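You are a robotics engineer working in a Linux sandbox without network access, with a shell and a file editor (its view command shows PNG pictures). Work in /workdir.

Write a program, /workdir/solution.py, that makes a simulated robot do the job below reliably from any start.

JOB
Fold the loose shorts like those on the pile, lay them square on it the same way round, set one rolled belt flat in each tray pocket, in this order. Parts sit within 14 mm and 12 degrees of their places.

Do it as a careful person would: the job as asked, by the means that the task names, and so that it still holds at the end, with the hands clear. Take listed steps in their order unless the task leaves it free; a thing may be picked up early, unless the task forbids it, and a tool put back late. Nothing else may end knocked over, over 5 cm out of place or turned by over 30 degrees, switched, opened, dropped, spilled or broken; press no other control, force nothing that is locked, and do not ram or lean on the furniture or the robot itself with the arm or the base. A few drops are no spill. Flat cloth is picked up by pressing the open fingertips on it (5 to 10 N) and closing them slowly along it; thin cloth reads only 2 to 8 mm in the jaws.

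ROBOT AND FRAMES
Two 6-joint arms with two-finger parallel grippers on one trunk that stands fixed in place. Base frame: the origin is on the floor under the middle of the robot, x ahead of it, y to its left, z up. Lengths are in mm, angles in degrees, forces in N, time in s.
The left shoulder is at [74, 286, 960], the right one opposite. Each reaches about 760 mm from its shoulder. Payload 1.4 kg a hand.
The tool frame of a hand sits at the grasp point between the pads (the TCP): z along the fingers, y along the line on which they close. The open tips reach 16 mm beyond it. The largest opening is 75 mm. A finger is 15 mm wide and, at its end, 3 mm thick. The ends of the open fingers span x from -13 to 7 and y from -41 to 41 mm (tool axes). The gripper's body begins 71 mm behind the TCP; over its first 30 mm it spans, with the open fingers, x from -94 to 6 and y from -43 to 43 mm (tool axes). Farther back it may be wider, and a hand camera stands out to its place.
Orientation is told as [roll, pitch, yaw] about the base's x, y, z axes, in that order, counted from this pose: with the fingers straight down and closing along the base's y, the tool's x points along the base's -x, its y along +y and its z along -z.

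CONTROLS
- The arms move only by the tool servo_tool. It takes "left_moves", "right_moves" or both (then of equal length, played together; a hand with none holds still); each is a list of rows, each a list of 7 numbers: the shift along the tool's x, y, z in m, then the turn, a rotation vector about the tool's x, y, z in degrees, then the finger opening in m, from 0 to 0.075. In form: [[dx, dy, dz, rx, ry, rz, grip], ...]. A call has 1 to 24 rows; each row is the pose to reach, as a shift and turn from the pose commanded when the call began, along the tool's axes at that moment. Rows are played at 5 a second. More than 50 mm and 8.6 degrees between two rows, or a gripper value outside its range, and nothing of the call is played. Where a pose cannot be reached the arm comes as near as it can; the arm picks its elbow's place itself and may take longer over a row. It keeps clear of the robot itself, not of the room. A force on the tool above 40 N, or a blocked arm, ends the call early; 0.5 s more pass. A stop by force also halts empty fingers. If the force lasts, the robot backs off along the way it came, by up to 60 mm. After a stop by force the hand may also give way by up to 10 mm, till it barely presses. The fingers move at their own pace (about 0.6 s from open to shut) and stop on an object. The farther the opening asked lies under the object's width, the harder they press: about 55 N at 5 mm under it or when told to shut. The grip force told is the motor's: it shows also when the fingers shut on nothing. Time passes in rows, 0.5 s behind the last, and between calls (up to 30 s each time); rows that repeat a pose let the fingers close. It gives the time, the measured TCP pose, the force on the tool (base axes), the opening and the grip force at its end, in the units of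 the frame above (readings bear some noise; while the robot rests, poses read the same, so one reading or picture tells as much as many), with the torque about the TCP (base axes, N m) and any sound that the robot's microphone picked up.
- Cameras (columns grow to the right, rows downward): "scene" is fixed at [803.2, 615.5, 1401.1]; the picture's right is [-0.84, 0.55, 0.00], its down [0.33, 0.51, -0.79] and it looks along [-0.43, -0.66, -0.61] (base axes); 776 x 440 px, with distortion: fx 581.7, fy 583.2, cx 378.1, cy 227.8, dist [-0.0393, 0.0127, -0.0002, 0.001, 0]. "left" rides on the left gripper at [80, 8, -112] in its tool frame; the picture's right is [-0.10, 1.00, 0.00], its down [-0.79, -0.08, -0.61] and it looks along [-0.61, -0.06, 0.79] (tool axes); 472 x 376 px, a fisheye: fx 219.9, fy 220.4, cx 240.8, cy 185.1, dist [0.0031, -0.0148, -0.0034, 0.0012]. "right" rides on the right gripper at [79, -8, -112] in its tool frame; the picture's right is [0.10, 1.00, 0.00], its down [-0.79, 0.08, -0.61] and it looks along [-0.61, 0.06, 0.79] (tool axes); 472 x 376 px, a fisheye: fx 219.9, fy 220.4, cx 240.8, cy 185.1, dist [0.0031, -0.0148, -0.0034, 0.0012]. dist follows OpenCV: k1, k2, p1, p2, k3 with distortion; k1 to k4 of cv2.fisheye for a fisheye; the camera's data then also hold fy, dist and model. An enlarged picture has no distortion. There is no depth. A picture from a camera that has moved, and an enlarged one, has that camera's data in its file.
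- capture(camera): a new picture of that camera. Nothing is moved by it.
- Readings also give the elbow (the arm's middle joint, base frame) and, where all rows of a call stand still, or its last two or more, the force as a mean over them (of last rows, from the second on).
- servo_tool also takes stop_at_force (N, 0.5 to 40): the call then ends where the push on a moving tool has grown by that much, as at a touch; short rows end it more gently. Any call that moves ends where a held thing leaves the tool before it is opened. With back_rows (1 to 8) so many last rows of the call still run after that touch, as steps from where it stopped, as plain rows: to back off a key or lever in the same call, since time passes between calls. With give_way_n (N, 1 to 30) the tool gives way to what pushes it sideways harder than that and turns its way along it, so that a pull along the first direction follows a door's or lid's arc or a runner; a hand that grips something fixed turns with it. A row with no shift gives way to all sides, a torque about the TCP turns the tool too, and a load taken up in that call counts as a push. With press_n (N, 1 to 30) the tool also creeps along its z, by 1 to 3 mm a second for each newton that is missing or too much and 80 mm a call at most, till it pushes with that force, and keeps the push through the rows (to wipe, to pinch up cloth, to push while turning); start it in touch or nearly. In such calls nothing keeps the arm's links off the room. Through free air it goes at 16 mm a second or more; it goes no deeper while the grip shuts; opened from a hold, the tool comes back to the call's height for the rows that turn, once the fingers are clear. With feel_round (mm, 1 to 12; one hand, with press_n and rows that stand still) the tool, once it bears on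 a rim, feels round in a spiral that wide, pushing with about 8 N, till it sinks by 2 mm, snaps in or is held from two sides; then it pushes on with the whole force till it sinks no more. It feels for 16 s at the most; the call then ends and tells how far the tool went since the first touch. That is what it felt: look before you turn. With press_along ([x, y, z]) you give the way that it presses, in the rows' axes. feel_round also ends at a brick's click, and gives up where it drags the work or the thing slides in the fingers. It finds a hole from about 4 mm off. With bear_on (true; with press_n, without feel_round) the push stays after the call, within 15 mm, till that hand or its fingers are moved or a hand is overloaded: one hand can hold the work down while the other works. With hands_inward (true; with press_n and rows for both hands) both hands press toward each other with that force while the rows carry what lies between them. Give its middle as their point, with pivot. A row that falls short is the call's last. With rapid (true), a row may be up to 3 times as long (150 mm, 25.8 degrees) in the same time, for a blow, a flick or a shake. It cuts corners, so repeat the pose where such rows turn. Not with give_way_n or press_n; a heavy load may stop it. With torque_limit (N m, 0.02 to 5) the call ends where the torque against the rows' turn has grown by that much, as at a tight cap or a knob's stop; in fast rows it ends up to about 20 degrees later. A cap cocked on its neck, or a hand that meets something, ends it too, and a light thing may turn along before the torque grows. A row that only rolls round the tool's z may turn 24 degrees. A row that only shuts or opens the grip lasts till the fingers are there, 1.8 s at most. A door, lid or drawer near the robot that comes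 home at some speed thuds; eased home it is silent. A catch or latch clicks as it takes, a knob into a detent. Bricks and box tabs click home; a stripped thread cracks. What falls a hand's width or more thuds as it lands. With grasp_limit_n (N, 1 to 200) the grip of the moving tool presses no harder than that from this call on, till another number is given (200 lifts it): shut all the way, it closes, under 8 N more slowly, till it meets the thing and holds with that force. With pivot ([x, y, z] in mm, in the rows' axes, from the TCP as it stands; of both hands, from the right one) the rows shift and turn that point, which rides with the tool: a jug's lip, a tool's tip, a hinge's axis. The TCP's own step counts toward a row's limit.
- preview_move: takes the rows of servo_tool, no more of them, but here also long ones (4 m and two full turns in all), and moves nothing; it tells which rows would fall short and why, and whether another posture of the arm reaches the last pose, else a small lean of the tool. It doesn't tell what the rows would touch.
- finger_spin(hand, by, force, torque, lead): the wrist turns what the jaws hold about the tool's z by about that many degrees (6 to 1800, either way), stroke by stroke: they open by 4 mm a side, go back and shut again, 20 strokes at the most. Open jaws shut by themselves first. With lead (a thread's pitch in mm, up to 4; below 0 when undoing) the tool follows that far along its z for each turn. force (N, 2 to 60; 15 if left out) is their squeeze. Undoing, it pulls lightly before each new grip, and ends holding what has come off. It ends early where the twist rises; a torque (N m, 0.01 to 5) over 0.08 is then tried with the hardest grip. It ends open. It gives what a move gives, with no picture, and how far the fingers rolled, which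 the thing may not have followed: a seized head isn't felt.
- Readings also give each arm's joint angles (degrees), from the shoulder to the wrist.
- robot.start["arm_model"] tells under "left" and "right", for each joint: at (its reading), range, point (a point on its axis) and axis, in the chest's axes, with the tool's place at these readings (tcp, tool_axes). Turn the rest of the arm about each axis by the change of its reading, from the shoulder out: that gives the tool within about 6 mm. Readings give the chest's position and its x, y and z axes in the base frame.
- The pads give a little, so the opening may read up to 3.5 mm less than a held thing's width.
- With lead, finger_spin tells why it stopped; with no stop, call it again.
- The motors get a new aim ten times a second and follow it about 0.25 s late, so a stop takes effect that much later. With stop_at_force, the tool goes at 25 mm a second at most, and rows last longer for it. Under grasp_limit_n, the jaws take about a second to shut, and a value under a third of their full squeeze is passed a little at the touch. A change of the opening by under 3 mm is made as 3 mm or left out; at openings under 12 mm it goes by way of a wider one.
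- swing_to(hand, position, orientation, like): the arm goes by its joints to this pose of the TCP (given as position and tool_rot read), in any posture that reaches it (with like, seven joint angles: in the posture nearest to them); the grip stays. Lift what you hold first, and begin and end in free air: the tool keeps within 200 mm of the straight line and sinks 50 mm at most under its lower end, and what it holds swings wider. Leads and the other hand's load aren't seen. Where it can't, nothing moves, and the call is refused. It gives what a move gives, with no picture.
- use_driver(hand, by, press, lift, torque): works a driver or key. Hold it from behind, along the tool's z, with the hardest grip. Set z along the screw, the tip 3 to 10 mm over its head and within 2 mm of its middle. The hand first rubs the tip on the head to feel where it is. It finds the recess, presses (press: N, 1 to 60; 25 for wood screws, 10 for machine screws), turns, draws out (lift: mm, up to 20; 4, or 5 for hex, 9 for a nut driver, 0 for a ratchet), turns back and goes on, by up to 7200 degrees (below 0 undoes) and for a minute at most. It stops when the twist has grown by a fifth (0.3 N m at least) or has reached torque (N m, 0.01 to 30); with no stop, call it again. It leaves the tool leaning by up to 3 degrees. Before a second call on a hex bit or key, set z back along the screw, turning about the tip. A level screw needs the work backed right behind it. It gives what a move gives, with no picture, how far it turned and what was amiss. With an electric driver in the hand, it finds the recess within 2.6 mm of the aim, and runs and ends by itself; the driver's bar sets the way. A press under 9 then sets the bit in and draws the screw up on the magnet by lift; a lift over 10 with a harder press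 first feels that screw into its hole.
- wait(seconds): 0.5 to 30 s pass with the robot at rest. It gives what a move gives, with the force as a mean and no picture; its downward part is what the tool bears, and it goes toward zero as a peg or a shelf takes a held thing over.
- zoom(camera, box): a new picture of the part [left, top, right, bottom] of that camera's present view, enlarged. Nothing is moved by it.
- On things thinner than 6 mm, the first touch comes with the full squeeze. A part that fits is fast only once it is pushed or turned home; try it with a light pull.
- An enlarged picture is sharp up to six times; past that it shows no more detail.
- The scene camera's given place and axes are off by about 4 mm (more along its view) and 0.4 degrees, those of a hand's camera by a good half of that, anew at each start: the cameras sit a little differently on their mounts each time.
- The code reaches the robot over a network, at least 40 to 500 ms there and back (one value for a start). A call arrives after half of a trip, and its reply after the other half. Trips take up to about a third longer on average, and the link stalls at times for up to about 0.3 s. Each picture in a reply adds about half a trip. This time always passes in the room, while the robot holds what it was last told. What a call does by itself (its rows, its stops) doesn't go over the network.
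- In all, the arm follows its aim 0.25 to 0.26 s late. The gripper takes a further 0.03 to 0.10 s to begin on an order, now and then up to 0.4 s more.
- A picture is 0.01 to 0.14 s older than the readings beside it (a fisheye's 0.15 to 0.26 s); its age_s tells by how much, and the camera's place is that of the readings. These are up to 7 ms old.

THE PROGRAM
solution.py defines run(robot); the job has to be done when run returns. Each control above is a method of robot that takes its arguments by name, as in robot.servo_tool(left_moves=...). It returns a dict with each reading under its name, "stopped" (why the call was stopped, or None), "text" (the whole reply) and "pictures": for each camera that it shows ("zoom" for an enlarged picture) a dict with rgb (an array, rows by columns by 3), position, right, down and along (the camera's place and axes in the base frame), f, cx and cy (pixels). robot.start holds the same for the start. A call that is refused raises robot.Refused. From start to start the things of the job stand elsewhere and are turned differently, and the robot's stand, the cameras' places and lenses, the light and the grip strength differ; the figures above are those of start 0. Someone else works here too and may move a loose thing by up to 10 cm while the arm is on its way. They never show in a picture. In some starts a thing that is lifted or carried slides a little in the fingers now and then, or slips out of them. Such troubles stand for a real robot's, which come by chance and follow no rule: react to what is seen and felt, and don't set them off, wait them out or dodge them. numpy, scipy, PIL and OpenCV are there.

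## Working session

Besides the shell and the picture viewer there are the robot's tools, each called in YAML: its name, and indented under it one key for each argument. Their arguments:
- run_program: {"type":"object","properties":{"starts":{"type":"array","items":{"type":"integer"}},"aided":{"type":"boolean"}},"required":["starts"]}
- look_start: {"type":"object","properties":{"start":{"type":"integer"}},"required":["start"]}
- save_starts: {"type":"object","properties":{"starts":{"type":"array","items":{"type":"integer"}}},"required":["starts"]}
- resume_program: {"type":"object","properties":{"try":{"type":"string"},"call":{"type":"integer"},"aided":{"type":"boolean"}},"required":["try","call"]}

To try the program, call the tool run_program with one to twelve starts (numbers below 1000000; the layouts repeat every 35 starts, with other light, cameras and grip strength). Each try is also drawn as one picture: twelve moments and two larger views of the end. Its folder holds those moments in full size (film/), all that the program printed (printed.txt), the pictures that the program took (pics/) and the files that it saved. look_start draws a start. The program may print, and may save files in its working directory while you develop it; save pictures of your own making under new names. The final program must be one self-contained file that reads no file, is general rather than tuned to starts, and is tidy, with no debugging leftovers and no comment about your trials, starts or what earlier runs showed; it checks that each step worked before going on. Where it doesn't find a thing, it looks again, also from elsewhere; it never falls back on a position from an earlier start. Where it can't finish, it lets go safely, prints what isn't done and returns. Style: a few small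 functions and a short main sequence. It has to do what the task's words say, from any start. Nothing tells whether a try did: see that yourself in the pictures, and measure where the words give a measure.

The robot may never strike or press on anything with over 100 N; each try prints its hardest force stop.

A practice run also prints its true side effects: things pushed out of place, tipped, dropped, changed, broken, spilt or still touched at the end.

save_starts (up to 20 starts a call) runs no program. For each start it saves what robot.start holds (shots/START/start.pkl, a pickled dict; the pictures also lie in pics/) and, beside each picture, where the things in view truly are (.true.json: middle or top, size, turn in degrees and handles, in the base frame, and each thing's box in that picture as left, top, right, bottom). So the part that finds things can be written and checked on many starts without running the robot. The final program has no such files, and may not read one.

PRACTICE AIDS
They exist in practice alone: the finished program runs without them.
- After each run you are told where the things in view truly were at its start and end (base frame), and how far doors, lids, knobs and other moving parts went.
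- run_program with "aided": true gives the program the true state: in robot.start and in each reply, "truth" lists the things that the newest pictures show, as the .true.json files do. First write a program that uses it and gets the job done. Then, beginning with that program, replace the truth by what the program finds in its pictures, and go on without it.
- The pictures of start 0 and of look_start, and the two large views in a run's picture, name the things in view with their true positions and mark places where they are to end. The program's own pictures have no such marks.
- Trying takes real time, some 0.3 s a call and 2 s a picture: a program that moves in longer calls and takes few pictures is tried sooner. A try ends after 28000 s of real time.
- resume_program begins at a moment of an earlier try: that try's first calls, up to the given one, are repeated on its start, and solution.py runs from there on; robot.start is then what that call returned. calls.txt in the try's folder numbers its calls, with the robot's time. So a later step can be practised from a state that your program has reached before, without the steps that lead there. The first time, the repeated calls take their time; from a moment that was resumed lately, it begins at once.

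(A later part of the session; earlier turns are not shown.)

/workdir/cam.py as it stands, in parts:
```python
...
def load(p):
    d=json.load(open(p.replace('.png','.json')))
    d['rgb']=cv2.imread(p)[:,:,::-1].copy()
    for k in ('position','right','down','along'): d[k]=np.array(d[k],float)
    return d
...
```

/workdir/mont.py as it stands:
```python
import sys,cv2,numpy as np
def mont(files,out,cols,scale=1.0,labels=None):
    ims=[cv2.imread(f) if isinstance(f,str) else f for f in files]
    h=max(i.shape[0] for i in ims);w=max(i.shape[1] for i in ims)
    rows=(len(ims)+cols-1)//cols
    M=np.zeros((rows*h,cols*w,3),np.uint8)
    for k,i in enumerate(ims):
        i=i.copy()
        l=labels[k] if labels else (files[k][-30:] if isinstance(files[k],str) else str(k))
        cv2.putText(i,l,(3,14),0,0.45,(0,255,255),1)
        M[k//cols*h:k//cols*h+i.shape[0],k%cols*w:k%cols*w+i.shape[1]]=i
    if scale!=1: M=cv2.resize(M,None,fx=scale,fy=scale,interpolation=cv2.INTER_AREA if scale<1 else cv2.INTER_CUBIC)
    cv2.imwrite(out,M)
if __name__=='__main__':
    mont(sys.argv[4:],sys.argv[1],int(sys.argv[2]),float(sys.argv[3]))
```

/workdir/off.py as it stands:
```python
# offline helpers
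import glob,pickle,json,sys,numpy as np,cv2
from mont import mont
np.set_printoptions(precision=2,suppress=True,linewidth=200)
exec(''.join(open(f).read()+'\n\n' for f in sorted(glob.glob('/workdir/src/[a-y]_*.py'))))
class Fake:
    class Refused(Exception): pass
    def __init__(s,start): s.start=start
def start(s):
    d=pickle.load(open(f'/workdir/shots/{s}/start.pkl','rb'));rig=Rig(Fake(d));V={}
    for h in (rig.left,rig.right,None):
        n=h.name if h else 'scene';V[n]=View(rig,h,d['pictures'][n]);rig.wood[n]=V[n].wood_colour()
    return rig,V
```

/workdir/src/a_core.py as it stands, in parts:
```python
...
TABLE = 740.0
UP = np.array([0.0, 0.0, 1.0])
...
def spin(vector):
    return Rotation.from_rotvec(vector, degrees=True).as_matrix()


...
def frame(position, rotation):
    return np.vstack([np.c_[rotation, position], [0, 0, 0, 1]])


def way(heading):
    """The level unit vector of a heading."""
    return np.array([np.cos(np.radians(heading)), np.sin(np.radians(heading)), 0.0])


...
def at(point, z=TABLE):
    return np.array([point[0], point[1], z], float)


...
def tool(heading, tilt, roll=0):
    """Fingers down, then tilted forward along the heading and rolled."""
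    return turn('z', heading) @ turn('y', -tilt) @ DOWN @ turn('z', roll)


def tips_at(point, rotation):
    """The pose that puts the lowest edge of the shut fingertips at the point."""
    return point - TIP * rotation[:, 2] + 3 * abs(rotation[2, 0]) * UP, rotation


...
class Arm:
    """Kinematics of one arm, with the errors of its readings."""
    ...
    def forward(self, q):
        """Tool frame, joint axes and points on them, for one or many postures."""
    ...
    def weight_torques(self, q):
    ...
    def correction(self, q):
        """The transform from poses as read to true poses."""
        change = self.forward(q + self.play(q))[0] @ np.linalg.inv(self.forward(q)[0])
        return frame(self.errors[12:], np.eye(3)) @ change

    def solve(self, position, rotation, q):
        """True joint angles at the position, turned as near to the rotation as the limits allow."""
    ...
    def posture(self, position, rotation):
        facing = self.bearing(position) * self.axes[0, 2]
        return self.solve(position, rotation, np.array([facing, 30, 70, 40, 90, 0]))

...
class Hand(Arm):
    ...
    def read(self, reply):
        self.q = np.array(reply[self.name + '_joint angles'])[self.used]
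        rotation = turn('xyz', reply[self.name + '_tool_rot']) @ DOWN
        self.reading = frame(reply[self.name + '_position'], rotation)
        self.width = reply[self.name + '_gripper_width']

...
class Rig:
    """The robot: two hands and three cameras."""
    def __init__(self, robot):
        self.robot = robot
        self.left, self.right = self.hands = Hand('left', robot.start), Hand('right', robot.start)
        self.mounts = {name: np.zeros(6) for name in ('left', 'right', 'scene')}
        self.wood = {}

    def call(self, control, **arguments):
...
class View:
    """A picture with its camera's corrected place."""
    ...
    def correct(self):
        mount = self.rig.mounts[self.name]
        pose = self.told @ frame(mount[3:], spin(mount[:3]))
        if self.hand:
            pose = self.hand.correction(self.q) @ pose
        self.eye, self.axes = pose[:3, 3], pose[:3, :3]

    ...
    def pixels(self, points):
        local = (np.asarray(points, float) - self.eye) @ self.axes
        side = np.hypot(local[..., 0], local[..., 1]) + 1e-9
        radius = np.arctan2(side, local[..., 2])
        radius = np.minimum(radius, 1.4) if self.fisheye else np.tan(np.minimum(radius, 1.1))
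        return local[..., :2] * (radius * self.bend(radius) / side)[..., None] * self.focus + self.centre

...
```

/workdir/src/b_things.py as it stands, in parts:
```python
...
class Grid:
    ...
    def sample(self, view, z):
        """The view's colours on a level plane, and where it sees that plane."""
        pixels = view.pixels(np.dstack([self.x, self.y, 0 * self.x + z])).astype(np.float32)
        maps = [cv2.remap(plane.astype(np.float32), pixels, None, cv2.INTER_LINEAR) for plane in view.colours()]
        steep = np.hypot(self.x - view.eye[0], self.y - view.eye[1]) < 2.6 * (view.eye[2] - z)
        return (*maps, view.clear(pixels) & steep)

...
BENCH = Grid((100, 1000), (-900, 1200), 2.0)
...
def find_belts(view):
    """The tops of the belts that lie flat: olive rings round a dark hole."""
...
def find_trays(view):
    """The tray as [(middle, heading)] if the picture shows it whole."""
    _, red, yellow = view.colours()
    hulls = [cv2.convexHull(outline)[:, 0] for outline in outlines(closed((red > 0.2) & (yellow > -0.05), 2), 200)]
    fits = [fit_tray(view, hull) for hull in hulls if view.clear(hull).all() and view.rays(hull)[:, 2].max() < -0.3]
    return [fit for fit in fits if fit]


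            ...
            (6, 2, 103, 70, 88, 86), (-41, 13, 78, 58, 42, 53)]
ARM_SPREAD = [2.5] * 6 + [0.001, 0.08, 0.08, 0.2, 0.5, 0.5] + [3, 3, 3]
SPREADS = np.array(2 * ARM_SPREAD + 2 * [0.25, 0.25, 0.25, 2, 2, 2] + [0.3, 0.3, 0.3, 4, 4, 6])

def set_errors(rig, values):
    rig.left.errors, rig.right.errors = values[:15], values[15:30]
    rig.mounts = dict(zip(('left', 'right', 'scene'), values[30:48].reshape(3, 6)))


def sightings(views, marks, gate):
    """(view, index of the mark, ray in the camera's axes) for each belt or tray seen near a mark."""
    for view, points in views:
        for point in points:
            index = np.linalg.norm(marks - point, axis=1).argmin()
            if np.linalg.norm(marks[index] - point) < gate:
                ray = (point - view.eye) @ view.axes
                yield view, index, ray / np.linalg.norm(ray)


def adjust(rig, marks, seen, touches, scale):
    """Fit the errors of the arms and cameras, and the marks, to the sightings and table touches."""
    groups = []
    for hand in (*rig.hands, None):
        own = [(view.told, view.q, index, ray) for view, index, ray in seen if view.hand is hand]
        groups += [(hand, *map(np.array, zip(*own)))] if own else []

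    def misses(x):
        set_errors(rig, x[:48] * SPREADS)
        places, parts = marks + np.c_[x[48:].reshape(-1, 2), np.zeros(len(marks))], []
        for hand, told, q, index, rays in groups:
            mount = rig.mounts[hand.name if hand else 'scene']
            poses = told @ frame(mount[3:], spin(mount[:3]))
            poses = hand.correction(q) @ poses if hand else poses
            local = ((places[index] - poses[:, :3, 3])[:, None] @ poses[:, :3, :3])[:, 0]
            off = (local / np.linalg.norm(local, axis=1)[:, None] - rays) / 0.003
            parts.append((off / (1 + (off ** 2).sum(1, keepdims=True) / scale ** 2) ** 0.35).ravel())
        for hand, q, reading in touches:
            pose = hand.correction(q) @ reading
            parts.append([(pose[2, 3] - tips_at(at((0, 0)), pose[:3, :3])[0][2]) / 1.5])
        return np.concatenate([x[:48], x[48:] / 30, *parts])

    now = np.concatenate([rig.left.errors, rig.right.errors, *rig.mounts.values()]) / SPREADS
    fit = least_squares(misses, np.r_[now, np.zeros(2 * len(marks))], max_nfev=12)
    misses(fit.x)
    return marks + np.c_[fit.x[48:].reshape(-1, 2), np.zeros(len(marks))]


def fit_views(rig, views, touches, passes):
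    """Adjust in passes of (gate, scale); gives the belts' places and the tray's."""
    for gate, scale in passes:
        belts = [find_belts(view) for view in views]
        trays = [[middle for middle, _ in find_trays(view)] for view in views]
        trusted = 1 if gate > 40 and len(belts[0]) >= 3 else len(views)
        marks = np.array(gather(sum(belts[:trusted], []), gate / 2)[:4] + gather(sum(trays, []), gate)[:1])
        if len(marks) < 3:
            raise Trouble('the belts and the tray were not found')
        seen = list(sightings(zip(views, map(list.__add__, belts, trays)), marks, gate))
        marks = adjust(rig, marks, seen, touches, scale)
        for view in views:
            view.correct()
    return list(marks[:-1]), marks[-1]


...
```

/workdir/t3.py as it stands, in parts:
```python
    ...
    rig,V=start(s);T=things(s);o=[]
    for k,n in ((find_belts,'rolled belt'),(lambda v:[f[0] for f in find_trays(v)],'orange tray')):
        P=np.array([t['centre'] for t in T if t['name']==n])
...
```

```bash
cd /workdir; python3 - <<'E'
s=open('src/b_things.py').read()
a=s.index('def adjust');b=s.index('def fit_views')
s=s[:a]+'''def robust_fit(misses, x, weights, scale):
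    """Gauss-Newton on rows of misses, heeding outliers less; weights hold x near zero."""
    for _ in range(3):
        miss = misses(x)
        slopes = np.stack([(misses(x + 1e-3 * unit) - miss) / 1e-3 for unit in np.eye(len(x))], -1)
        step = np.zeros(len(x))
        for _ in range(15):
            trust = 1 / (1 + ((miss + slopes @ step) ** 2).sum(1) / scale ** 2)
            normal = np.einsum('n,nki,nkj->ij', trust, slopes, slopes, optimize=True) + np.diag(weights)
            step = -np.linalg.solve(normal, np.einsum('n,nki,nk->i', trust, slopes, miss) + weights * x)
        x = x + step
    return x


def adjust(rig, marks, seen, touches, scale):
    """Fit the errors of the arms and cameras, and the marks, to the sightings and table touches."""
    groups = []
    for hand in (*rig.hands, None):
        own = [(view.told, view.q, index, ray) for view, index, ray in seen if view.hand is hand]
        groups += [(hand, *map(np.array, zip(*own)))] if own else []

    def misses(x):
        set_errors(rig, x[:48] * SPREADS)
        places, parts = marks + x[48:].reshape(-1, 2) @ np.eye(2, 3), []
        for hand, told, q, index, rays in groups:
            mount = rig.mounts[hand.name if hand else 'scene']
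            poses = told @ frame(mount[3:], spin(mount[:3]))
            poses = hand.correction(q) @ poses if hand else poses
            local = ((places[index] - poses[:, :3, 3])[:, None] @ poses[:, :3, :3])[:, 0]
            parts.append((local / np.linalg.norm(local, axis=1)[:, None] - rays) / 0.003)
        for hand, q, reading in touches:
            pose = hand.correction(q) @ reading
            parts.append((pose[2, 3] - tips_at(at((0, 0)), pose[:3, :3])[0][2]) / 1.5 * UP)
        return np.vstack(parts)

    now = np.concatenate([rig.left.errors, rig.right.errors, *rig.mounts.values()]) / SPREADS
    loose = np.zeros(2 * len(marks))
    x = robust_fit(misses, np.r_[now, loose], np.r_[np.ones(48), loose + 1e-5], scale)
    set_errors(rig, x[:48] * SPREADS)
    return marks + x[48:].reshape(-1, 2) @ np.eye(2, 3)


'''+s[b:]
open('src/b_things.py','w').write(s)
E
cat >> off.py <<'E'
def entries(R):
    L=[];f=open(R+'/log.pkl','rb')
    while True:
        try: L.append(pickle.load(f))
        except Exception: return L
def replay(run,s,raw=False):
    R=glob.glob(f'/workdir/runs/{run}*_start{s}')[0];L=entries(R)
    d=pickle.load(open(f'/workdir/shots/{s%35}/start.pkl','rb'));rig=Rig(Fake(d));V=[]
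    try:
        st=pickle.loads(pickle.load(open(R+'/states.pkl','rb'))[0][2])
        for h,dd in zip(rig.hands,st['hands']): h.__dict__.update(dd)
    except Exception as e: print(e)
    for e in L:
        h={'left':rig.left,'right':rig.right,'scene':None}[e['cam']];e['pic']['rgb']=cv2.imdecode(e['pic']['rgb'],1)
        if not raw: rig.left.errors,rig.right.errors,rig.mounts,_=e['cal']
        rig.wood=e['cal'][3]
        if h: h.q,h.width=e['q'],e['opening']
        v=View(rig,h,e['pic']);v.truth=e['truth'];v.e=e;V.append(v)
    return rig,V
def truths(V,name): return np.array(list({tuple(t['centre']) for v in V for t in v.truth or [] if t['name']==name}))
E
cat > t5.py <<'E'
from off import *
import time
for s in (5,0,26,25,20,30):
    rig,V=replay('058',s,raw=True);V=V[:23];t=time.time()
    for v in V: rig.wood[v.name]=rig.wood.get(v.name)
    b,tr=fit_views(rig,V,[],[(70,8),(24,3),(14,1.5)]);B=truths(V,'rolled belt');T=truths(V,'orange tray')
    print(s,round(time.time()-t),[(p-B[np.linalg.norm(B-p,axis=1).argmin()])[:2].round(0).tolist() for p in b],(tr-T[0])[:2]);print(rig.left.errors,rig.right.errors,sep='\n')
    r=[np.linalg.norm(v.pixels(p)-v.pixels(np.array(b)),axis=1).min() for v in V for p in find_belts(v)];print(len(r),np.percentile(r,[50,90,100]))
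E
python3 t5.py
```

```text
5 11 [[-5.0, 8.0], [-2.0, 4.0], [-0.0, 4.0], [1.0, 4.0]] [-7.62 13.5 ]
[-1.15  0.21  0.42  1.67 -0.71  0.5   0.    0.04  0.06  0.06  0.35  0.14  2.55 -0.86  0.35]
[ 0.8  -0.93  0.92 -1.82 -1.62 -1.68  0.    0.08  0.02  0.09  0.24  0.55 -3.15 -1.23  2.49]
57 [  0.43   1.41 270.75]
0 10 [[-8.0, 6.0], [-9.0, 5.0], [-7.0, 3.0], [-12.0, 3.0]] [-11.72   7.04]
[-0.89  0.22  0.04  3.06 -1.27  0.45  0.    0.05  0.03  0.11  0.08  0.23  1.82  0.9  -0.84]
[ 1.22 -0.7   0.11  1.72  1.61  2.02  0.    0.06  0.    0.24  0.15  0.13 -0.15 -1.05 -1.  ]
72 [0.45 1.21 7.66]
26 9 [[-18.0, -8.0], [-21.0, -8.0], [-22.0, -11.0], [-16.0, -6.0]] [-22.17  -8.37]
[ 0.36  0.07  0.14  1.13 -3.14 -2.52  0.    0.05  0.03  0.11  0.13  0.17 -1.23  1.27 -1.18]
[-1.01 -0.1   0.07  5.62  0.45 -1.16  0.    0.06  0.02  0.21  0.34  0.08  2.79 -0.55 -0.87]
70 [0.57 1.77 9.18]
25 9 [[5.0, 13.0], [4.0, 12.0], [8.0, 9.0], [12.0, 10.0]] [ 3.04 19.35]
[-1.54  0.15 -0.15  0.51  0.1  -1.51  0.    0.04  0.02  0.05  0.03  0.11  1.58  0.68  0.21]
[ 1.87 -0.4  -0.29 -4.31  0.22  1.66  0.    0.05  0.02  0.14  0.38  0.41 -3.12 -1.27  1.28]
71 [0.38 0.87 3.32]
20 10 [[-3.0, 12.0], [-0.0, 9.0], [3.0, 13.0], [-4.0, 8.0]] [-2.64 16.85]
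[-1.42 -0.48  0.56  1.58  0.31 -3.01  0.    0.06  0.02  0.11  0.05  0.22  2.37 -0.88 -1.77]
[ 1.32 -0.54 -0.01 -2.45 -0.    3.83  0.    0.09  0.01  0.11  0.08  0.15 -2.22 -0.06  0.74]
73 [0.41 1.03 2.04]
30 12 [[9.0, -6.0], [3.0, -4.0], [12.0, -7.0], [6.0, -1.0]] [ 3.65 -9.52]
[ 2.43  0.18 -0.7  -3.27  3.38 -1.8   0.    0.04 -0.01  0.17  0.36  0.17 -3.81  0.61 -1.09]
[-1.31 -0.24  0.55 -0.46 -1.    5.28  0.    0.06  0.    0.1   0.13  0.14  3.37  0.05  2.48]
71 [0.4  0.99 2.52]
```

```bash
cd /workdir; cat > t6.py <<'E'
from off import *
D={}
for s in (5,0,2,14,30,26,18,12,6,31,25,20):
    rig,V=replay('058',s);V=V[:23];B=truths(V,'rolled belt');B=B+18*UP;T=truths(V,'orange tray');M=np.r_[B,T[:1]]
    pts=[find_belts(v)+[m for m,_ in find_trays(v)] for v in V]
    seen=list(sightings(zip(V,pts),M,40))
    D[s]=dict(M=M,arms={h.name:h for h in rig.hands},obs=[(v.name,V.index(v),v.told,v.q,i,r) for v,i,r in seen])
import types
for d in D.values(): d['arms']={k:h.__dict__ for k,h in d['arms'].items()}
pickle.dump(D,open('v/obs.pkl','wb'))
E
python3 t6.py; cat > t7.py <<'E'
from off import *
D=pickle.load(open('v/obs.pkl','rb'))
def setup(s,h):
    d=D[s];A=Arm.__new__(Arm);A.__dict__=d['arms'][h];O=[o for o in d['obs'] if o[0]==h]
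    idx=np.array([o[1] for o in O]);told=np.array([o[2] for o in O]);q=np.array([o[3] for o in O]);mi=np.array([o[4] for o in O]);ray=np.array([o[5] for o in O])
    return A,idx,told,q,mi,ray,d['M']
def fit(s,h,extra,show=0):
    A,idx,told,q,mi,ray,M=setup(s,h);tau=A.weight_torques(q);F0=np.linalg.inv(A.forward(q)[0])
    qq={i:x for i,x in zip(idx,q)};dirn=np.array([np.sign(x-qq.get(i-1,x)) for i,x in zip(idx,q)])
    sp=np.r_[[2.5]*6,[.001,.1,.1,.2,.5,.5],[3]*3,[.25]*3,[2]*3,[extra[1]]*6]
    def m(x):
        x=x*sp;dq=x[:6]+x[6:12]*tau;e=x[21:];P=M[mi].copy();r=ray
        if extra[0]=='sign': dq=dq+e*np.tanh(tau/.1)
        if extra[0]=='dir': dq=dq+e*dirn
        if extra[0]=='gain': dq=dq+e*(q-q.mean(0))/57
        if extra[0]=='z': P[:,2]+=np.where(mi<4,e[0],e[1])
        if extra[0]=='f': r=r*[1+e[0],1+e[0],1];r=r/np.linalg.norm(r,axis=1)[:,None]
        poses=frame(x[12:15],np.eye(3))@A.forward(q+dq)[0]@F0@told@frame(x[18:21],spin(x[15:18]))
        l=((P-poses[:,:3,3])[:,None]@poses[:,:3,:3])[:,0];return (l/np.linalg.norm(l,axis=1)[:,None]-r)/.003
    x=np.zeros(27)
    for sc in (8,2): x=robust_fit(m,x,np.ones(27),sc)
    r=m(x);n=np.linalg.norm(r,axis=1)
    if show:
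        for i in sorted(set(idx)): print(i,[(int(k),)+tuple(np.round(v[:2]*.66,1).tolist()) for k,v in zip(mi[idx==i],r[idx==i])])
    return np.log1p(n**2/4).sum()*4+(x**2).sum(),len(n),x*sp
for ex in (('none',1),('sign',.5),('dir',.5),('gain',1),('z',4),('f',.02)):
    R=[fit(s,h,ex) for s in D for h in ('left','right')]
    X=np.array([r[2] for r in R]);print(ex,round(sum(r[0] for r in R)/sum(r[1] for r in R),2),X.mean(0)[6:],'\n',X.std(0))
print(fit(26,'right',('none',1),1));print(fit(25,'left',('none',1),1))
E
python3 t7.py
```

```text
('none', 1) 1.5 [ 0.    0.04  0.01  0.1   0.04  0.27  0.47 -0.18  0.54 -0.09  0.05  0.01  0.79  0.91 -1.54  0.    0.    0.    0.    0.    0.  ] 
 [0.48 0.6  0.54 2.35 1.44 2.21 0.   0.03 0.03 0.06 0.14 0.2  8.03 2.65 1.36 0.11 0.08 0.07 1.06 0.92 1.56 0.   0.   0.   0.   0.   0.  ]
('sign', 0.5) 1.39 [ 0.    0.04 -0.01  0.08  0.22  0.08  0.16 -0.23  0.48 -0.1   0.04  0.    0.75  0.52 -1.35  0.   -0.01  0.01  0.12 -0.08  0.17] 
 [0.53 0.6  0.53 2.29 1.42 2.22 0.   0.03 0.03 0.07 0.17 0.09 7.6  2.49 1.39 0.12 0.06 0.06 0.99 0.81 1.61 0.   0.02 0.02 0.12 0.17 0.11]
('dir', 0.5) 1.34 [ 0.    0.03  0.    0.12 -0.06  0.16  0.18  0.07  0.66 -0.06  0.06  0.02  0.72  0.73 -0.97 -0.01  0.05  0.02 -0.   -0.08  0.02] 
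 [0.43 0.71 0.64 2.26 1.42 2.16 0.   0.04 0.03 0.07 0.23 0.23 7.38 2.66 1.24 0.12 0.08 0.07 1.03 1.09 1.5  0.12 0.1  0.08 0.06 0.13 0.09]
('gain', 1) 1.35 [ 0.    0.03  0.02  0.09  0.01  0.11  0.38 -0.25  0.34 -0.11  0.06  0.02  0.69  0.57 -1.15 -0.08  0.15 -0.02 -0.09 -0.13 -0.04] 
 [0.49 0.8  0.8  2.23 1.42 2.23 0.   0.02 0.03 0.06 0.21 0.21 6.4  3.01 1.11 0.11 0.08 0.07 1.1  0.94 1.38 0.53 0.28 0.3  0.15 0.3  0.06]
('z', 4) 1.45 [ 0.    0.04  0.01  0.1   0.07  0.27  0.47 -0.19  0.8  -0.07  0.06  0.01  0.79  1.03 -1.58  0.03 -1.44  0.    0.    0.    0.  ] 
 [0.48 0.57 0.53 2.37 1.45 2.21 0.   0.03 0.03 0.05 0.15 0.19 8.05 2.57 1.21 0.12 0.07 0.07 1.08 0.91 1.57 0.75 1.95 0.   0.   0.   0.  ]
('f', 0.02) 1.47 [ 0.    0.04  0.    0.08  0.03  0.28  0.54 -0.17  0.57 -0.11  0.05  0.01  0.77  0.9  -1.01  0.    0.    0.    0.    0.    0.  ] 
 [0.49 0.63 0.53 2.35 1.45 2.2  0.   0.03 0.03 0.05 0.14 0.22 8.02 2.63 1.37 0.11 0.08 0.07 1.04 0.99 1.14 0.01 0.   0.   0.   0.   0.  ]
1 [(2, -2.6, -2.3), (0, -0.3, -1.2), (3, -8.0, 2.5), (1, -3.8, 4.1)]
3 [(0, 1.3, -4.6)]
5 [(2, 0.3, -0.4), (3, 2.7, -1.4)]
6 [(3, 2.1, 1.1), (0, 1.0, 1.2), (1, 0.1, 0.2), (2, 0.9, 0.2)]
7 [(3, 0.5, 0.4)]
9 [(0, -3.9, 2.0), (2, -0.2, -0.1)]
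10 [(0, 0.2, 0.6), (1, -3.0, 0.4)]
11 [(3, -0.7, -0.2), (0, -1.0, 0.4), (2, 0.5, -0.5), (4, -0.7, -0.3)]
(np.float64(128.4646795283709), 20, array([-0.59,  0.48, -1.13,  5.82,  0.38, -0.8 ,  0.  , -0.01, -0.  ,  0.13, -0.11, -0.38, 13.51,  0.9 , -1.89, -0.06,  0.14,  0.03,  1.39, -0.33, -2.14,  0.  ,  0.  ,  0.  ,  0.  ,  0.  ,  0.  ]))
12 [(3, 0.7, 0.4), (0, 0.9, -0.7), (1, 0.5, -0.3)]
13 [(1, -0.2, 0.2), (3, -0.2, 0.2), (0, -0.0, -0.3), (2, -0.0, -0.3), (4, 0.1, -0.5)]
14 [(2, -0.4, -0.1), (1, -0.7, 1.1)]
15 [(3, 0.2, 0.3), (1, -0.3, 0.1), (0, 0.0, -0.4), (2, -0.2, -0.3)]
16 [(0, -0.1, -0.8), (3, 0.5, 0.2)]
17 [(3, -0.9, 0.4), (1, -0.1, -0.3), (0, 0.0, 0.5), (2, 0.1, 0.0)]
18 [(2, -1.1, -0.7), (0, -0.6, 0.1), (3, -1.1, -0.4), (4, -0.1, 0.4)]
19 [(2, 0.3, -0.3), (1, 0.5, -0.3), (3, 0.1, 0.0), (0, 0.8, 0.4), (4, 1.1, 0.5)]
20 [(1, 0.3, 0.0), (0, -0.2, 0.3), (3, -0.2, -0.5)]
21 [(1, 0.1, -0.1), (2, -0.0, -0.0), (0, 0.1, 1.0)]
22 [(1, 0.1, -0.1), (0, 0.0, 0.4), (3, 0.3, -0.1), (4, -0.4, 0.1)]
(np.float64(36.33031473169504), 39, array([ 0.02,  0.25, -0.12,  0.3 ,  0.11, -1.51,  0.  ,  0.02,  0.03,  0.02, -0.04,  0.16,  4.08, -0.05,  0.72, -0.06, -0.  ,  0.03, -0.28, -0.03, -0.21,  0.  ,  0.  ,  0.  ,  0.  ,  0.  ,  0.  ]))
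```

```bash
cd /workdir; python3 - <<'E'
s=open('t7.py').read()
s=s[:s.index("for ex in")].replace("[3]*3,[.25]","[20]*3,[.25]").replace("poses=frame(x[12:15],np.eye(3))@A.forward(q+dq)[0]@F0@told","G=frame(x[12:15]+A.base,spin(e[:3]) if extra[0]=='tilt' else np.eye(3))@frame(-A.base,np.eye(3));TT=frame(e[:3],np.eye(3)) if extra[0]=='tool' else np.eye(4)\n        poses=G@A.forward(q+dq)[0]@TT@F0@told")
s+='''for ex in (('none',1),('tilt',1),('sign',.5),('dir',.5),('gain',1),('z',4)):
    R=[fit(s,h,ex) for s in D for h in ('left','right')]
    X=np.array([r[2] for r in R]);print(ex,round(sum(r[0] for r in R)/sum(r[1] for r in R),2),X.mean(0)[6:],'\\n',X.std(0))
    if ex[0]=='none':
        for k,r in enumerate(R): print(list(D)[k//2],round(r[0]/r[1],1),r[1],r[2][:6],r[2][12:15])
'''
open('t7.py','w').write(s)
E
python3 t7.py
```

```text
('none', 1) 1.15 [ 0.    0.04  0.01  0.11  0.08  0.24  1.26 -0.04  1.15 -0.1   0.05  0.02  0.65  0.77 -1.62  0.    0.    0.    0.    0.    0.  ] 
 [ 0.4   0.56  0.49  2.4   1.45  2.22  0.    0.02  0.03  0.05  0.12  0.15 10.75  3.32  2.61  0.12  0.08  0.07  1.01  0.9   1.72  0.    0.    0.    0.    0.    0.  ]
5 0.8 22 [-0.17 -0.05  0.5   1.53 -0.71  0.5 ] [13.55  0.82 -2.32]
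5 1.4 18 [-0.34 -0.31  0.41 -1.93 -1.49 -1.76] [-3.99  0.94  4.19]
0 0.9 21 [ 0.04 -0.05  0.06  3.1  -1.22  0.53] [18.45  3.11 -2.34]
0 1.1 37 [ 0.39 -0.86  0.17  1.65  1.64  2.04] [ 6.34 -0.16 -1.55]
2 0.9 36 [-0.    0.36 -0.27  3.14 -0.61  0.93] [16.56  4.29 -3.28]
2 0.9 38 [-0.61 -0.06 -0.13 -0.4  -1.38 -2.42] [-0.42  0.69  0.17]
14 1.2 30 [ 0.8  -0.3   0.42 -3.24  2.23  0.39] [-9.67  0.63  1.95]
14 1.1 35 [-0.27  0.35  0.17 -0.3  -2.06  2.8 ] [ 4.04 -5.74  0.74]
30 1.1 22 [ 1.1   1.11 -1.05 -3.61  3.33 -1.73] [-18.06  -3.4    2.05]
30 0.9 34 [ 0.2   0.02  0.74 -0.84 -0.96  5.35] [ 5.2  -7.42  4.87]
26 1.6 29 [-0.58  0.79 -0.13  1.08 -3.19 -2.48] [9.39 5.82 0.01]
26 4.5 20 [-0.22 -0.83  0.58  5.53  0.26 -1.08] [24.62  1.47 -2.08]
18 0.9 33 [ 0.47  0.04 -0.85 -1.55  0.79  0.73] [-6.62  2.34 -1.17]
18 1.3 33 [-0.16  0.37  0.17 -2.07 -0.39 -1.25] [-3.76 -0.3   3.69]
12 1.0 35 [ 0.43  0.47  0.14 -0.88  1.32  0.35] [ 3.81 -0.14  4.94]
12 1.3 35 [ 0.41 -1.31  1.01 -2.56  1.17  0.7 ] [-4.71 -0.45  3.1 ]
6 1.2 18 [-0.01  0.34 -0.49 -3.21 -1.58  2.06] [-11.16   6.74   4.23]
6 1.3 34 [ 0.16 -0.12  0.74 -2.04  0.24 -4.16] [-1.53 -0.2   4.39]
31 0.9 29 [ 0.02 -0.02 -0.29 -1.09  0.04  2.17] [-4.72  1.41 -0.42]
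31 0.8 42 [-0.37  0.44 -0.31 -0.59 -1.94  0.48] [ 0.04 -5.1   1.15]
25 0.9 39 [ 0.07  0.25 -0.08  0.29  0.11 -1.5 ] [4.64 0.1  0.96]
25 1.2 30 [ 0.34  0.64 -0.33 -4.74  0.28  1.72] [-17.29  -4.06   5.2 ]
20 0.9 36 [ 0.15 -0.21  0.51  1.51  0.36 -2.98] [13.23 -0.92 -1.17]
20 0.9 32 [-0.19 -0.88  0.36 -2.66 -0.03  3.82] [-7.75 -1.34  0.35]
('tilt', 1) 0.99 [ 0.    0.03  0.    0.1   0.13  0.22 -0.35  0.05 -0.27 -0.06  0.06  0.02  0.65  0.96 -1.72 -0.04 -0.54 -0.02  0.    0.    0.  ] 
 [ 0.37  0.57  0.4   2.45  1.46  2.22  0.    0.02  0.02  0.05  0.13  0.13 10.41  3.01  2.82  0.13  0.07  0.06  1.03  0.81  1.79  0.37  0.4   0.06  0.    0.    0.  ]
('sign', 0.5) 1.06 [ 0.    0.04 -0.01  0.09  0.28  0.06  0.96 -0.    1.   -0.11  0.05  0.01  0.69  0.5  -1.44  0.   -0.01  0.01  0.09 -0.1   0.15] 
 [ 0.4   0.57  0.5   2.39  1.45  2.21  0.    0.03  0.03  0.06  0.13  0.09 10.5   3.33  2.73  0.13  0.06  0.05  0.96  0.64  1.67  0.    0.02  0.02  0.09  0.13  0.1 ]
('dir', 0.5) 1.02 [ 0.    0.02  0.    0.14 -0.05  0.14  0.89  0.23  1.33 -0.07  0.06  0.02  0.58  0.55 -0.99 -0.02  0.04  0.03 -0.01 -0.1   0.03] 
 [ 0.36  0.69  0.68  2.37  1.43  2.2   0.    0.03  0.03  0.06  0.17  0.17 10.69  3.66  2.52  0.12  0.07  0.06  1.    1.11  1.48  0.09  0.08  0.07  0.08  0.08  0.13]
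('gain', 1) 1.05 [ 0.    0.02  0.01  0.07  0.02  0.06  1.57 -0.23  1.13 -0.1   0.06  0.02  0.61  0.36 -1.11 -0.01  0.14 -0.01 -0.12 -0.17 -0.05] 
 [ 0.38  0.59  0.7   2.27  1.44  2.22  0.    0.02  0.03  0.05  0.16  0.17 11.15  3.66  2.33  0.12  0.08  0.07  1.07  0.96  1.46  0.25  0.14  0.15  0.13  0.27  0.05]
('z', 4) 1.09 [ 0.    0.03  0.01  0.11  0.12  0.23  1.26 -0.03  2.37 -0.07  0.06  0.02  0.64  0.88 -1.67  0.79 -0.89  0.    0.    0.    0.  ] 
 [ 0.41  0.53  0.48  2.4   1.46  2.22  0.    0.03  0.03  0.05  0.12  0.14 10.75  3.23  3.36  0.13  0.08  0.07  1.02  0.91  1.72  1.09  1.19  0.    0.    0.    0.  ]
```

```bash
cd /workdir; python3 - <<'E'
s=open('t7.py').read()
s=s[:s.index("for ex in")]
s+='''for ex in (('none',1),('tool',15),('tilt',1)):
    R=[fit(s,h,ex) for s in D for h in ('left','right')]
    X=np.array([r[2] for r in R]);print(ex,round(sum(r[0] for r in R)/sum(r[1] for r in R),2),X.mean(0)[6:],'\\n',X.std(0))
    if ex[0]!='none': continue
    for name in ['start']+[(a,r,z) for a in (0,-20,-40) for r in (250,350,450) for z in (800,1000)]:
        E=[]
        for k,r in enumerate(R):
            if r[0]/r[1]>2: continue
            h=('left','right')[k%2];A=setup(list(D)[k//2],h)[0];A.errors=np.zeros(15)
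            if name=='start': q=A.zero
            else: a=name[0]*A.side;q=A.posture(at(A.base+name[1]*way(a),name[2]),tool(0,0))
            A.errors=r[2][:15];P=A.forward(q)[0];E.append((A.correction(q)@P-P)[:3,3]*[1,A.side,1])
        print(name,np.mean(E,0),np.std(E,0))
'''
open('t7.py','w').write(s)
E
python3 t7.py
```

```text
('none', 1) 1.15 [ 0.    0.04  0.01  0.11  0.08  0.24  1.26 -0.04  1.15 -0.1   0.05  0.02  0.65  0.77 -1.62  0.    0.    0.    0.    0.    0.  ] 
 [ 0.4   0.56  0.49  2.4   1.45  2.22  0.    0.02  0.03  0.05  0.12  0.15 10.75  3.32  2.61  0.12  0.08  0.07  1.01  0.9   1.72  0.    0.    0.    0.    0.    0.  ]
start [ 3.12  0.69 -0.52] [2.27 4.23 1.55]
(0, 250, 800) [ 2.67  0.81 -0.3 ] [1.2  1.44 1.35]
(0, 250, 1000) [ 3.73  0.81 -0.34] [1.82 1.43 1.25]
(0, 350, 800) [ 2.45  0.66 -1.28] [1.18 1.12 1.59]
(0, 350, 1000) [ 3.82  0.67 -1.1 ] [1.84 1.12 1.72]
(0, 450, 800) [ 2.29  0.52 -2.58] [1.25 1.21 1.92]
(0, 450, 1000) [ 3.79  0.52 -1.49] [2.01 1.21 3.29]
(-20, 250, 800) [ 2.29  0.18 -0.23] [1.11 2.77 1.35]
(-20, 250, 1000) [ 3.3  -0.13 -0.26] [1.61 2.69 1.26]
(-20, 350, 800) [ 2.01  0.09 -1.2 ] [1.09 3.   1.56]
(-20, 350, 1000) [ 3.32 -0.32 -1.03] [1.68 2.9  1.66]
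(-20, 450, 800) [ 1.81 -0.01 -2.49] [1.25 3.29 1.87]
(-20, 450, 1000) [ 3.22 -0.45 -1.42] [1.9 3.2 3.2]
(-40, 250, 800) [ 1.74 -0.31 -0.09] [1.87 5.26 1.46]
(-40, 250, 1000) [ 2.6  -0.89 -0.13] [2.21 5.05 1.39]
(-40, 350, 800) [ 1.42 -0.32 -1.05] [2.   5.61 1.64]
(-40, 350, 1000) [ 2.52 -1.11 -0.93] [2.39 5.39 1.72]
(-40, 450, 800) [ 1.17 -0.35 -2.33] [2.3  5.86 1.92]
(-40, 450, 1000) [ 2.37 -1.2  -1.34] [2.68 5.68 3.18]
('tool', 15) 1.06 [ 0.    0.04 -0.    0.05  0.01  0.24  1.65 -0.05  0.75 -0.09  0.03  0.02  0.01  0.03 -0.05  0.2   0.78 -2.6   0.    0.    0.  ] 
 [ 0.4   0.58  0.51  2.41  1.46  2.22  0.    0.03  0.03  0.06  0.12  0.16 10.87  3.32  2.87  0.12  0.08  0.06  0.03  0.03  0.04  1.91  1.3   1.63  0.    0.    0.  ]
('tilt', 1) 0.99 [ 0.    0.03  0.    0.1   0.13  0.22 -0.35  0.05 -0.27 -0.06  0.06  0.02  0.65  0.96 -1.72 -0.04 -0.54 -0.02  0.    0.    0.  ] 
 [ 0.37  0.57  0.4   2.45  1.46  2.22  0.    0.02  0.02  0.05  0.13  0.13 10.41  3.01  2.82  0.13  0.07  0.06  1.03  0.81  1.79  0.37  0.4   0.06  0.    0.    0.  ]
```

```bash
cd /workdir; python3 - <<'E'
s=open('src/b_things.py').read()
s=s.replace("ARM_SPREAD = [2.5] * 6 + [0.001, 0.08, 0.08, 0.2, 0.5, 0.5] + [3, 3, 3]","ARM_SPREAD = [0.6, 0.8, 0.8, 2.5, 2.5, 2.5, 0.001, 0.05, 0.05, 0.15, 0.3, 0.3, 2.5, 2, 2.5]")
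a=s.index('def set_errors');b=s.index('def sightings')
s=s[:a]+'''def set_errors(rig, scores):
    """Share out the errors, given in units of their spreads. Straight ahead, an arm is read almost truly."""
    rig.scores, values = scores, scores * SPREADS
    for hand, own in zip(rig.hands, values[:30].reshape(2, 15)):
        ahead = np.array([0, 25, 75, 80, 90, 0])
        moved = hand.forward(ahead + own[:6])[0] - hand.forward(ahead)[0]
        hand.errors = np.r_[own[:12], own[12:] - moved[:3, 3]]
    rig.mounts = dict(zip(('left', 'right', 'scene'), values[30:].reshape(3, 6)))


'''+s[b:]
s=s.replace("set_errors(rig, x[:48] * SPREADS)","set_errors(rig, x[:48])").replace("""    now = np.concatenate([rig.left.errors, rig.right.errors, *rig.mounts.values()]) / SPREADS
""","").replace("np.r_[now, loose]","np.r_[rig.scores, loose]")
open('src/b_things.py','w').write(s)
s=open('src/a_core.py').read()
s=s.replace("        self.wood = {}\n","        self.scores, self.wood = np.zeros(48), {}\n")
open('src/a_core.py','w').write(s)
E
sed -i 's/for s in (5,0,26,25,20,30)/for s in (5,0,2,14,30,26,18,12,6,31,25,20)/;s/;print(rig.left.errors.*$//' t5.py; python3 t5.py; python3 - <<'E'
from off import *
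rig,V=replay('058',26)
mont([v.rgb[:,:,::-1] for v in V[1:23]+V[23:27]],'v/a.png',7,.6)
E
```

```text
5 11 [[-4.0, 1.0], [-3.0, -1.0], [-3.0, -1.0], [-3.0, -1.0]] [-9.38  3.98]
56 [  0.39   1.27 248.93]
0 9 [[-1.0, 2.0], [-1.0, 2.0], [-1.0, 1.0], [-3.0, 1.0]] [-4.27  1.77]
72 [0.43 1.   7.55]
2 9 [[-4.0, -1.0], [-3.0, 0.0], [-5.0, -1.0], [-3.0, 0.0]] [-5.08  1.09]
66 [0.35 0.81 4.06]
14 11 [[-4.0, -1.0], [-4.0, -1.0], [-4.0, -2.0], [-5.0, -0.0]] [-6.07 -0.19]
64 [0.31 0.76 5.32]
30 10 [[-3.0, -1.0], [-2.0, -0.0], [-2.0, -1.0], [-2.0, -0.0]] [-3.93 -1.06]
70 [0.34 0.8  1.6 ]
26 9 [[-4.0, 0.0], [-7.0, 0.0], [-3.0, -1.0], [-3.0, -1.0]] [-4.68  1.17]
70 [0.58 1.77 8.99]
18 9 [[-4.0, 0.0], [-4.0, 0.0], [-4.0, -0.0], [-4.0, -1.0]] [-6.55  0.7 ]
64 [0.31 1.09 6.73]
12 9 [[-3.0, 0.0], [-4.0, 1.0], [-3.0, -1.0], [-4.0, 1.0]] [-7.61  1.91]
67 [0.42 1.04 6.68]
6 9 [[-3.0, 2.0], [-5.0, 2.0], [-5.0, 2.0], [-5.0, 1.0]] [-5.46  0.37]
55 [0.54 1.06 1.92]
31 10 [[-2.0, 0.0], [-3.0, -0.0], [-3.0, 1.0], [-3.0, 1.0]] [-4.94 -0.28]
67 [0.33 1.27 6.45]
25 9 [[-5.0, -0.0], [-3.0, 1.0], [-3.0, 0.0], [-3.0, 1.0]] [-5.87  1.03]
71 [0.33 0.83 2.46]
20 10 [[-5.0, -1.0], [-4.0, -1.0], [-3.0, -1.0], [-4.0, -1.0]] [-6.71  0.22]
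73 [0.36 0.87 2.17]
```

View /workdir/v/a.png

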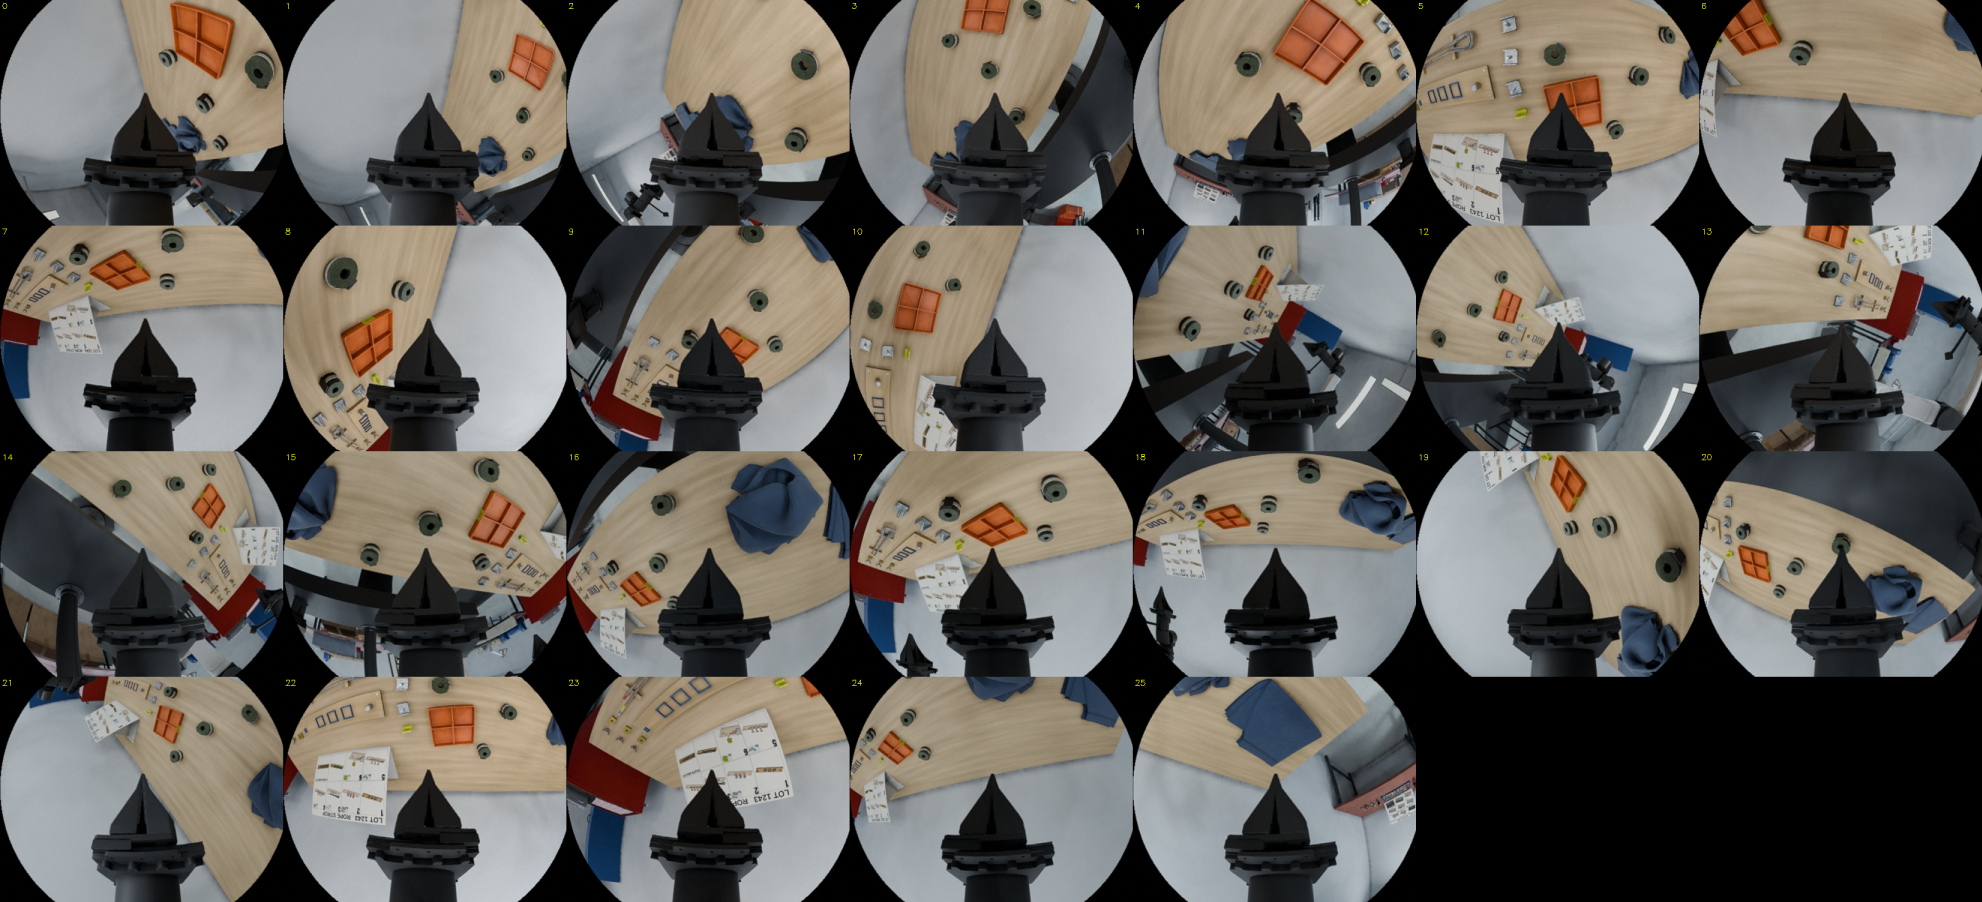

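```bash
cd /workdir; cat > t8.py <<'E'
from off import *
def bare_table(views):
    votes,looks=np.zeros((2,*BENCH.x.shape))
    for view in views:
        light,red,yellow,seen=BENCH.sample(view,TABLE+2)
        weight=seen/np.hypot(np.hypot(BENCH.x-view.eye[0],BENCH.y-view.eye[1]),view.eye[2]-TABLE)**3*(1 if view.hand else 8)
        even=abs(cv2.GaussianBlur(light,(0,0),1)-cv2.GaussianBlur(light,(0,0),3))<0.035
        votes+=weight*((abs(red)<0.09)&(abs(yellow)<0.13)&(light>-0.6)&even);looks+=weight
    return votes/np.maximum(looks,1e-12)
ims=[]
for s in (5,2,14,30,26,18,12,20):
    rig,V=replay('058',s,raw=True);fit_views(rig,V[:23],[],[(70,8),(14,1.5)])
    for v in V: v.correct()
    pickle.dump(rig.scores,open(f'v/sc{s}.pkl','wb'))
    m=bare_table(V[:23]);im=np.dstack([m*255,(m>.5)*255,m*255]).astype(np.uint8)[::-1,::-1];ims.append(im)
mont(ims,'v/a.png',2,.9)
E
python3 t8.py
```

```text
(no output)
```

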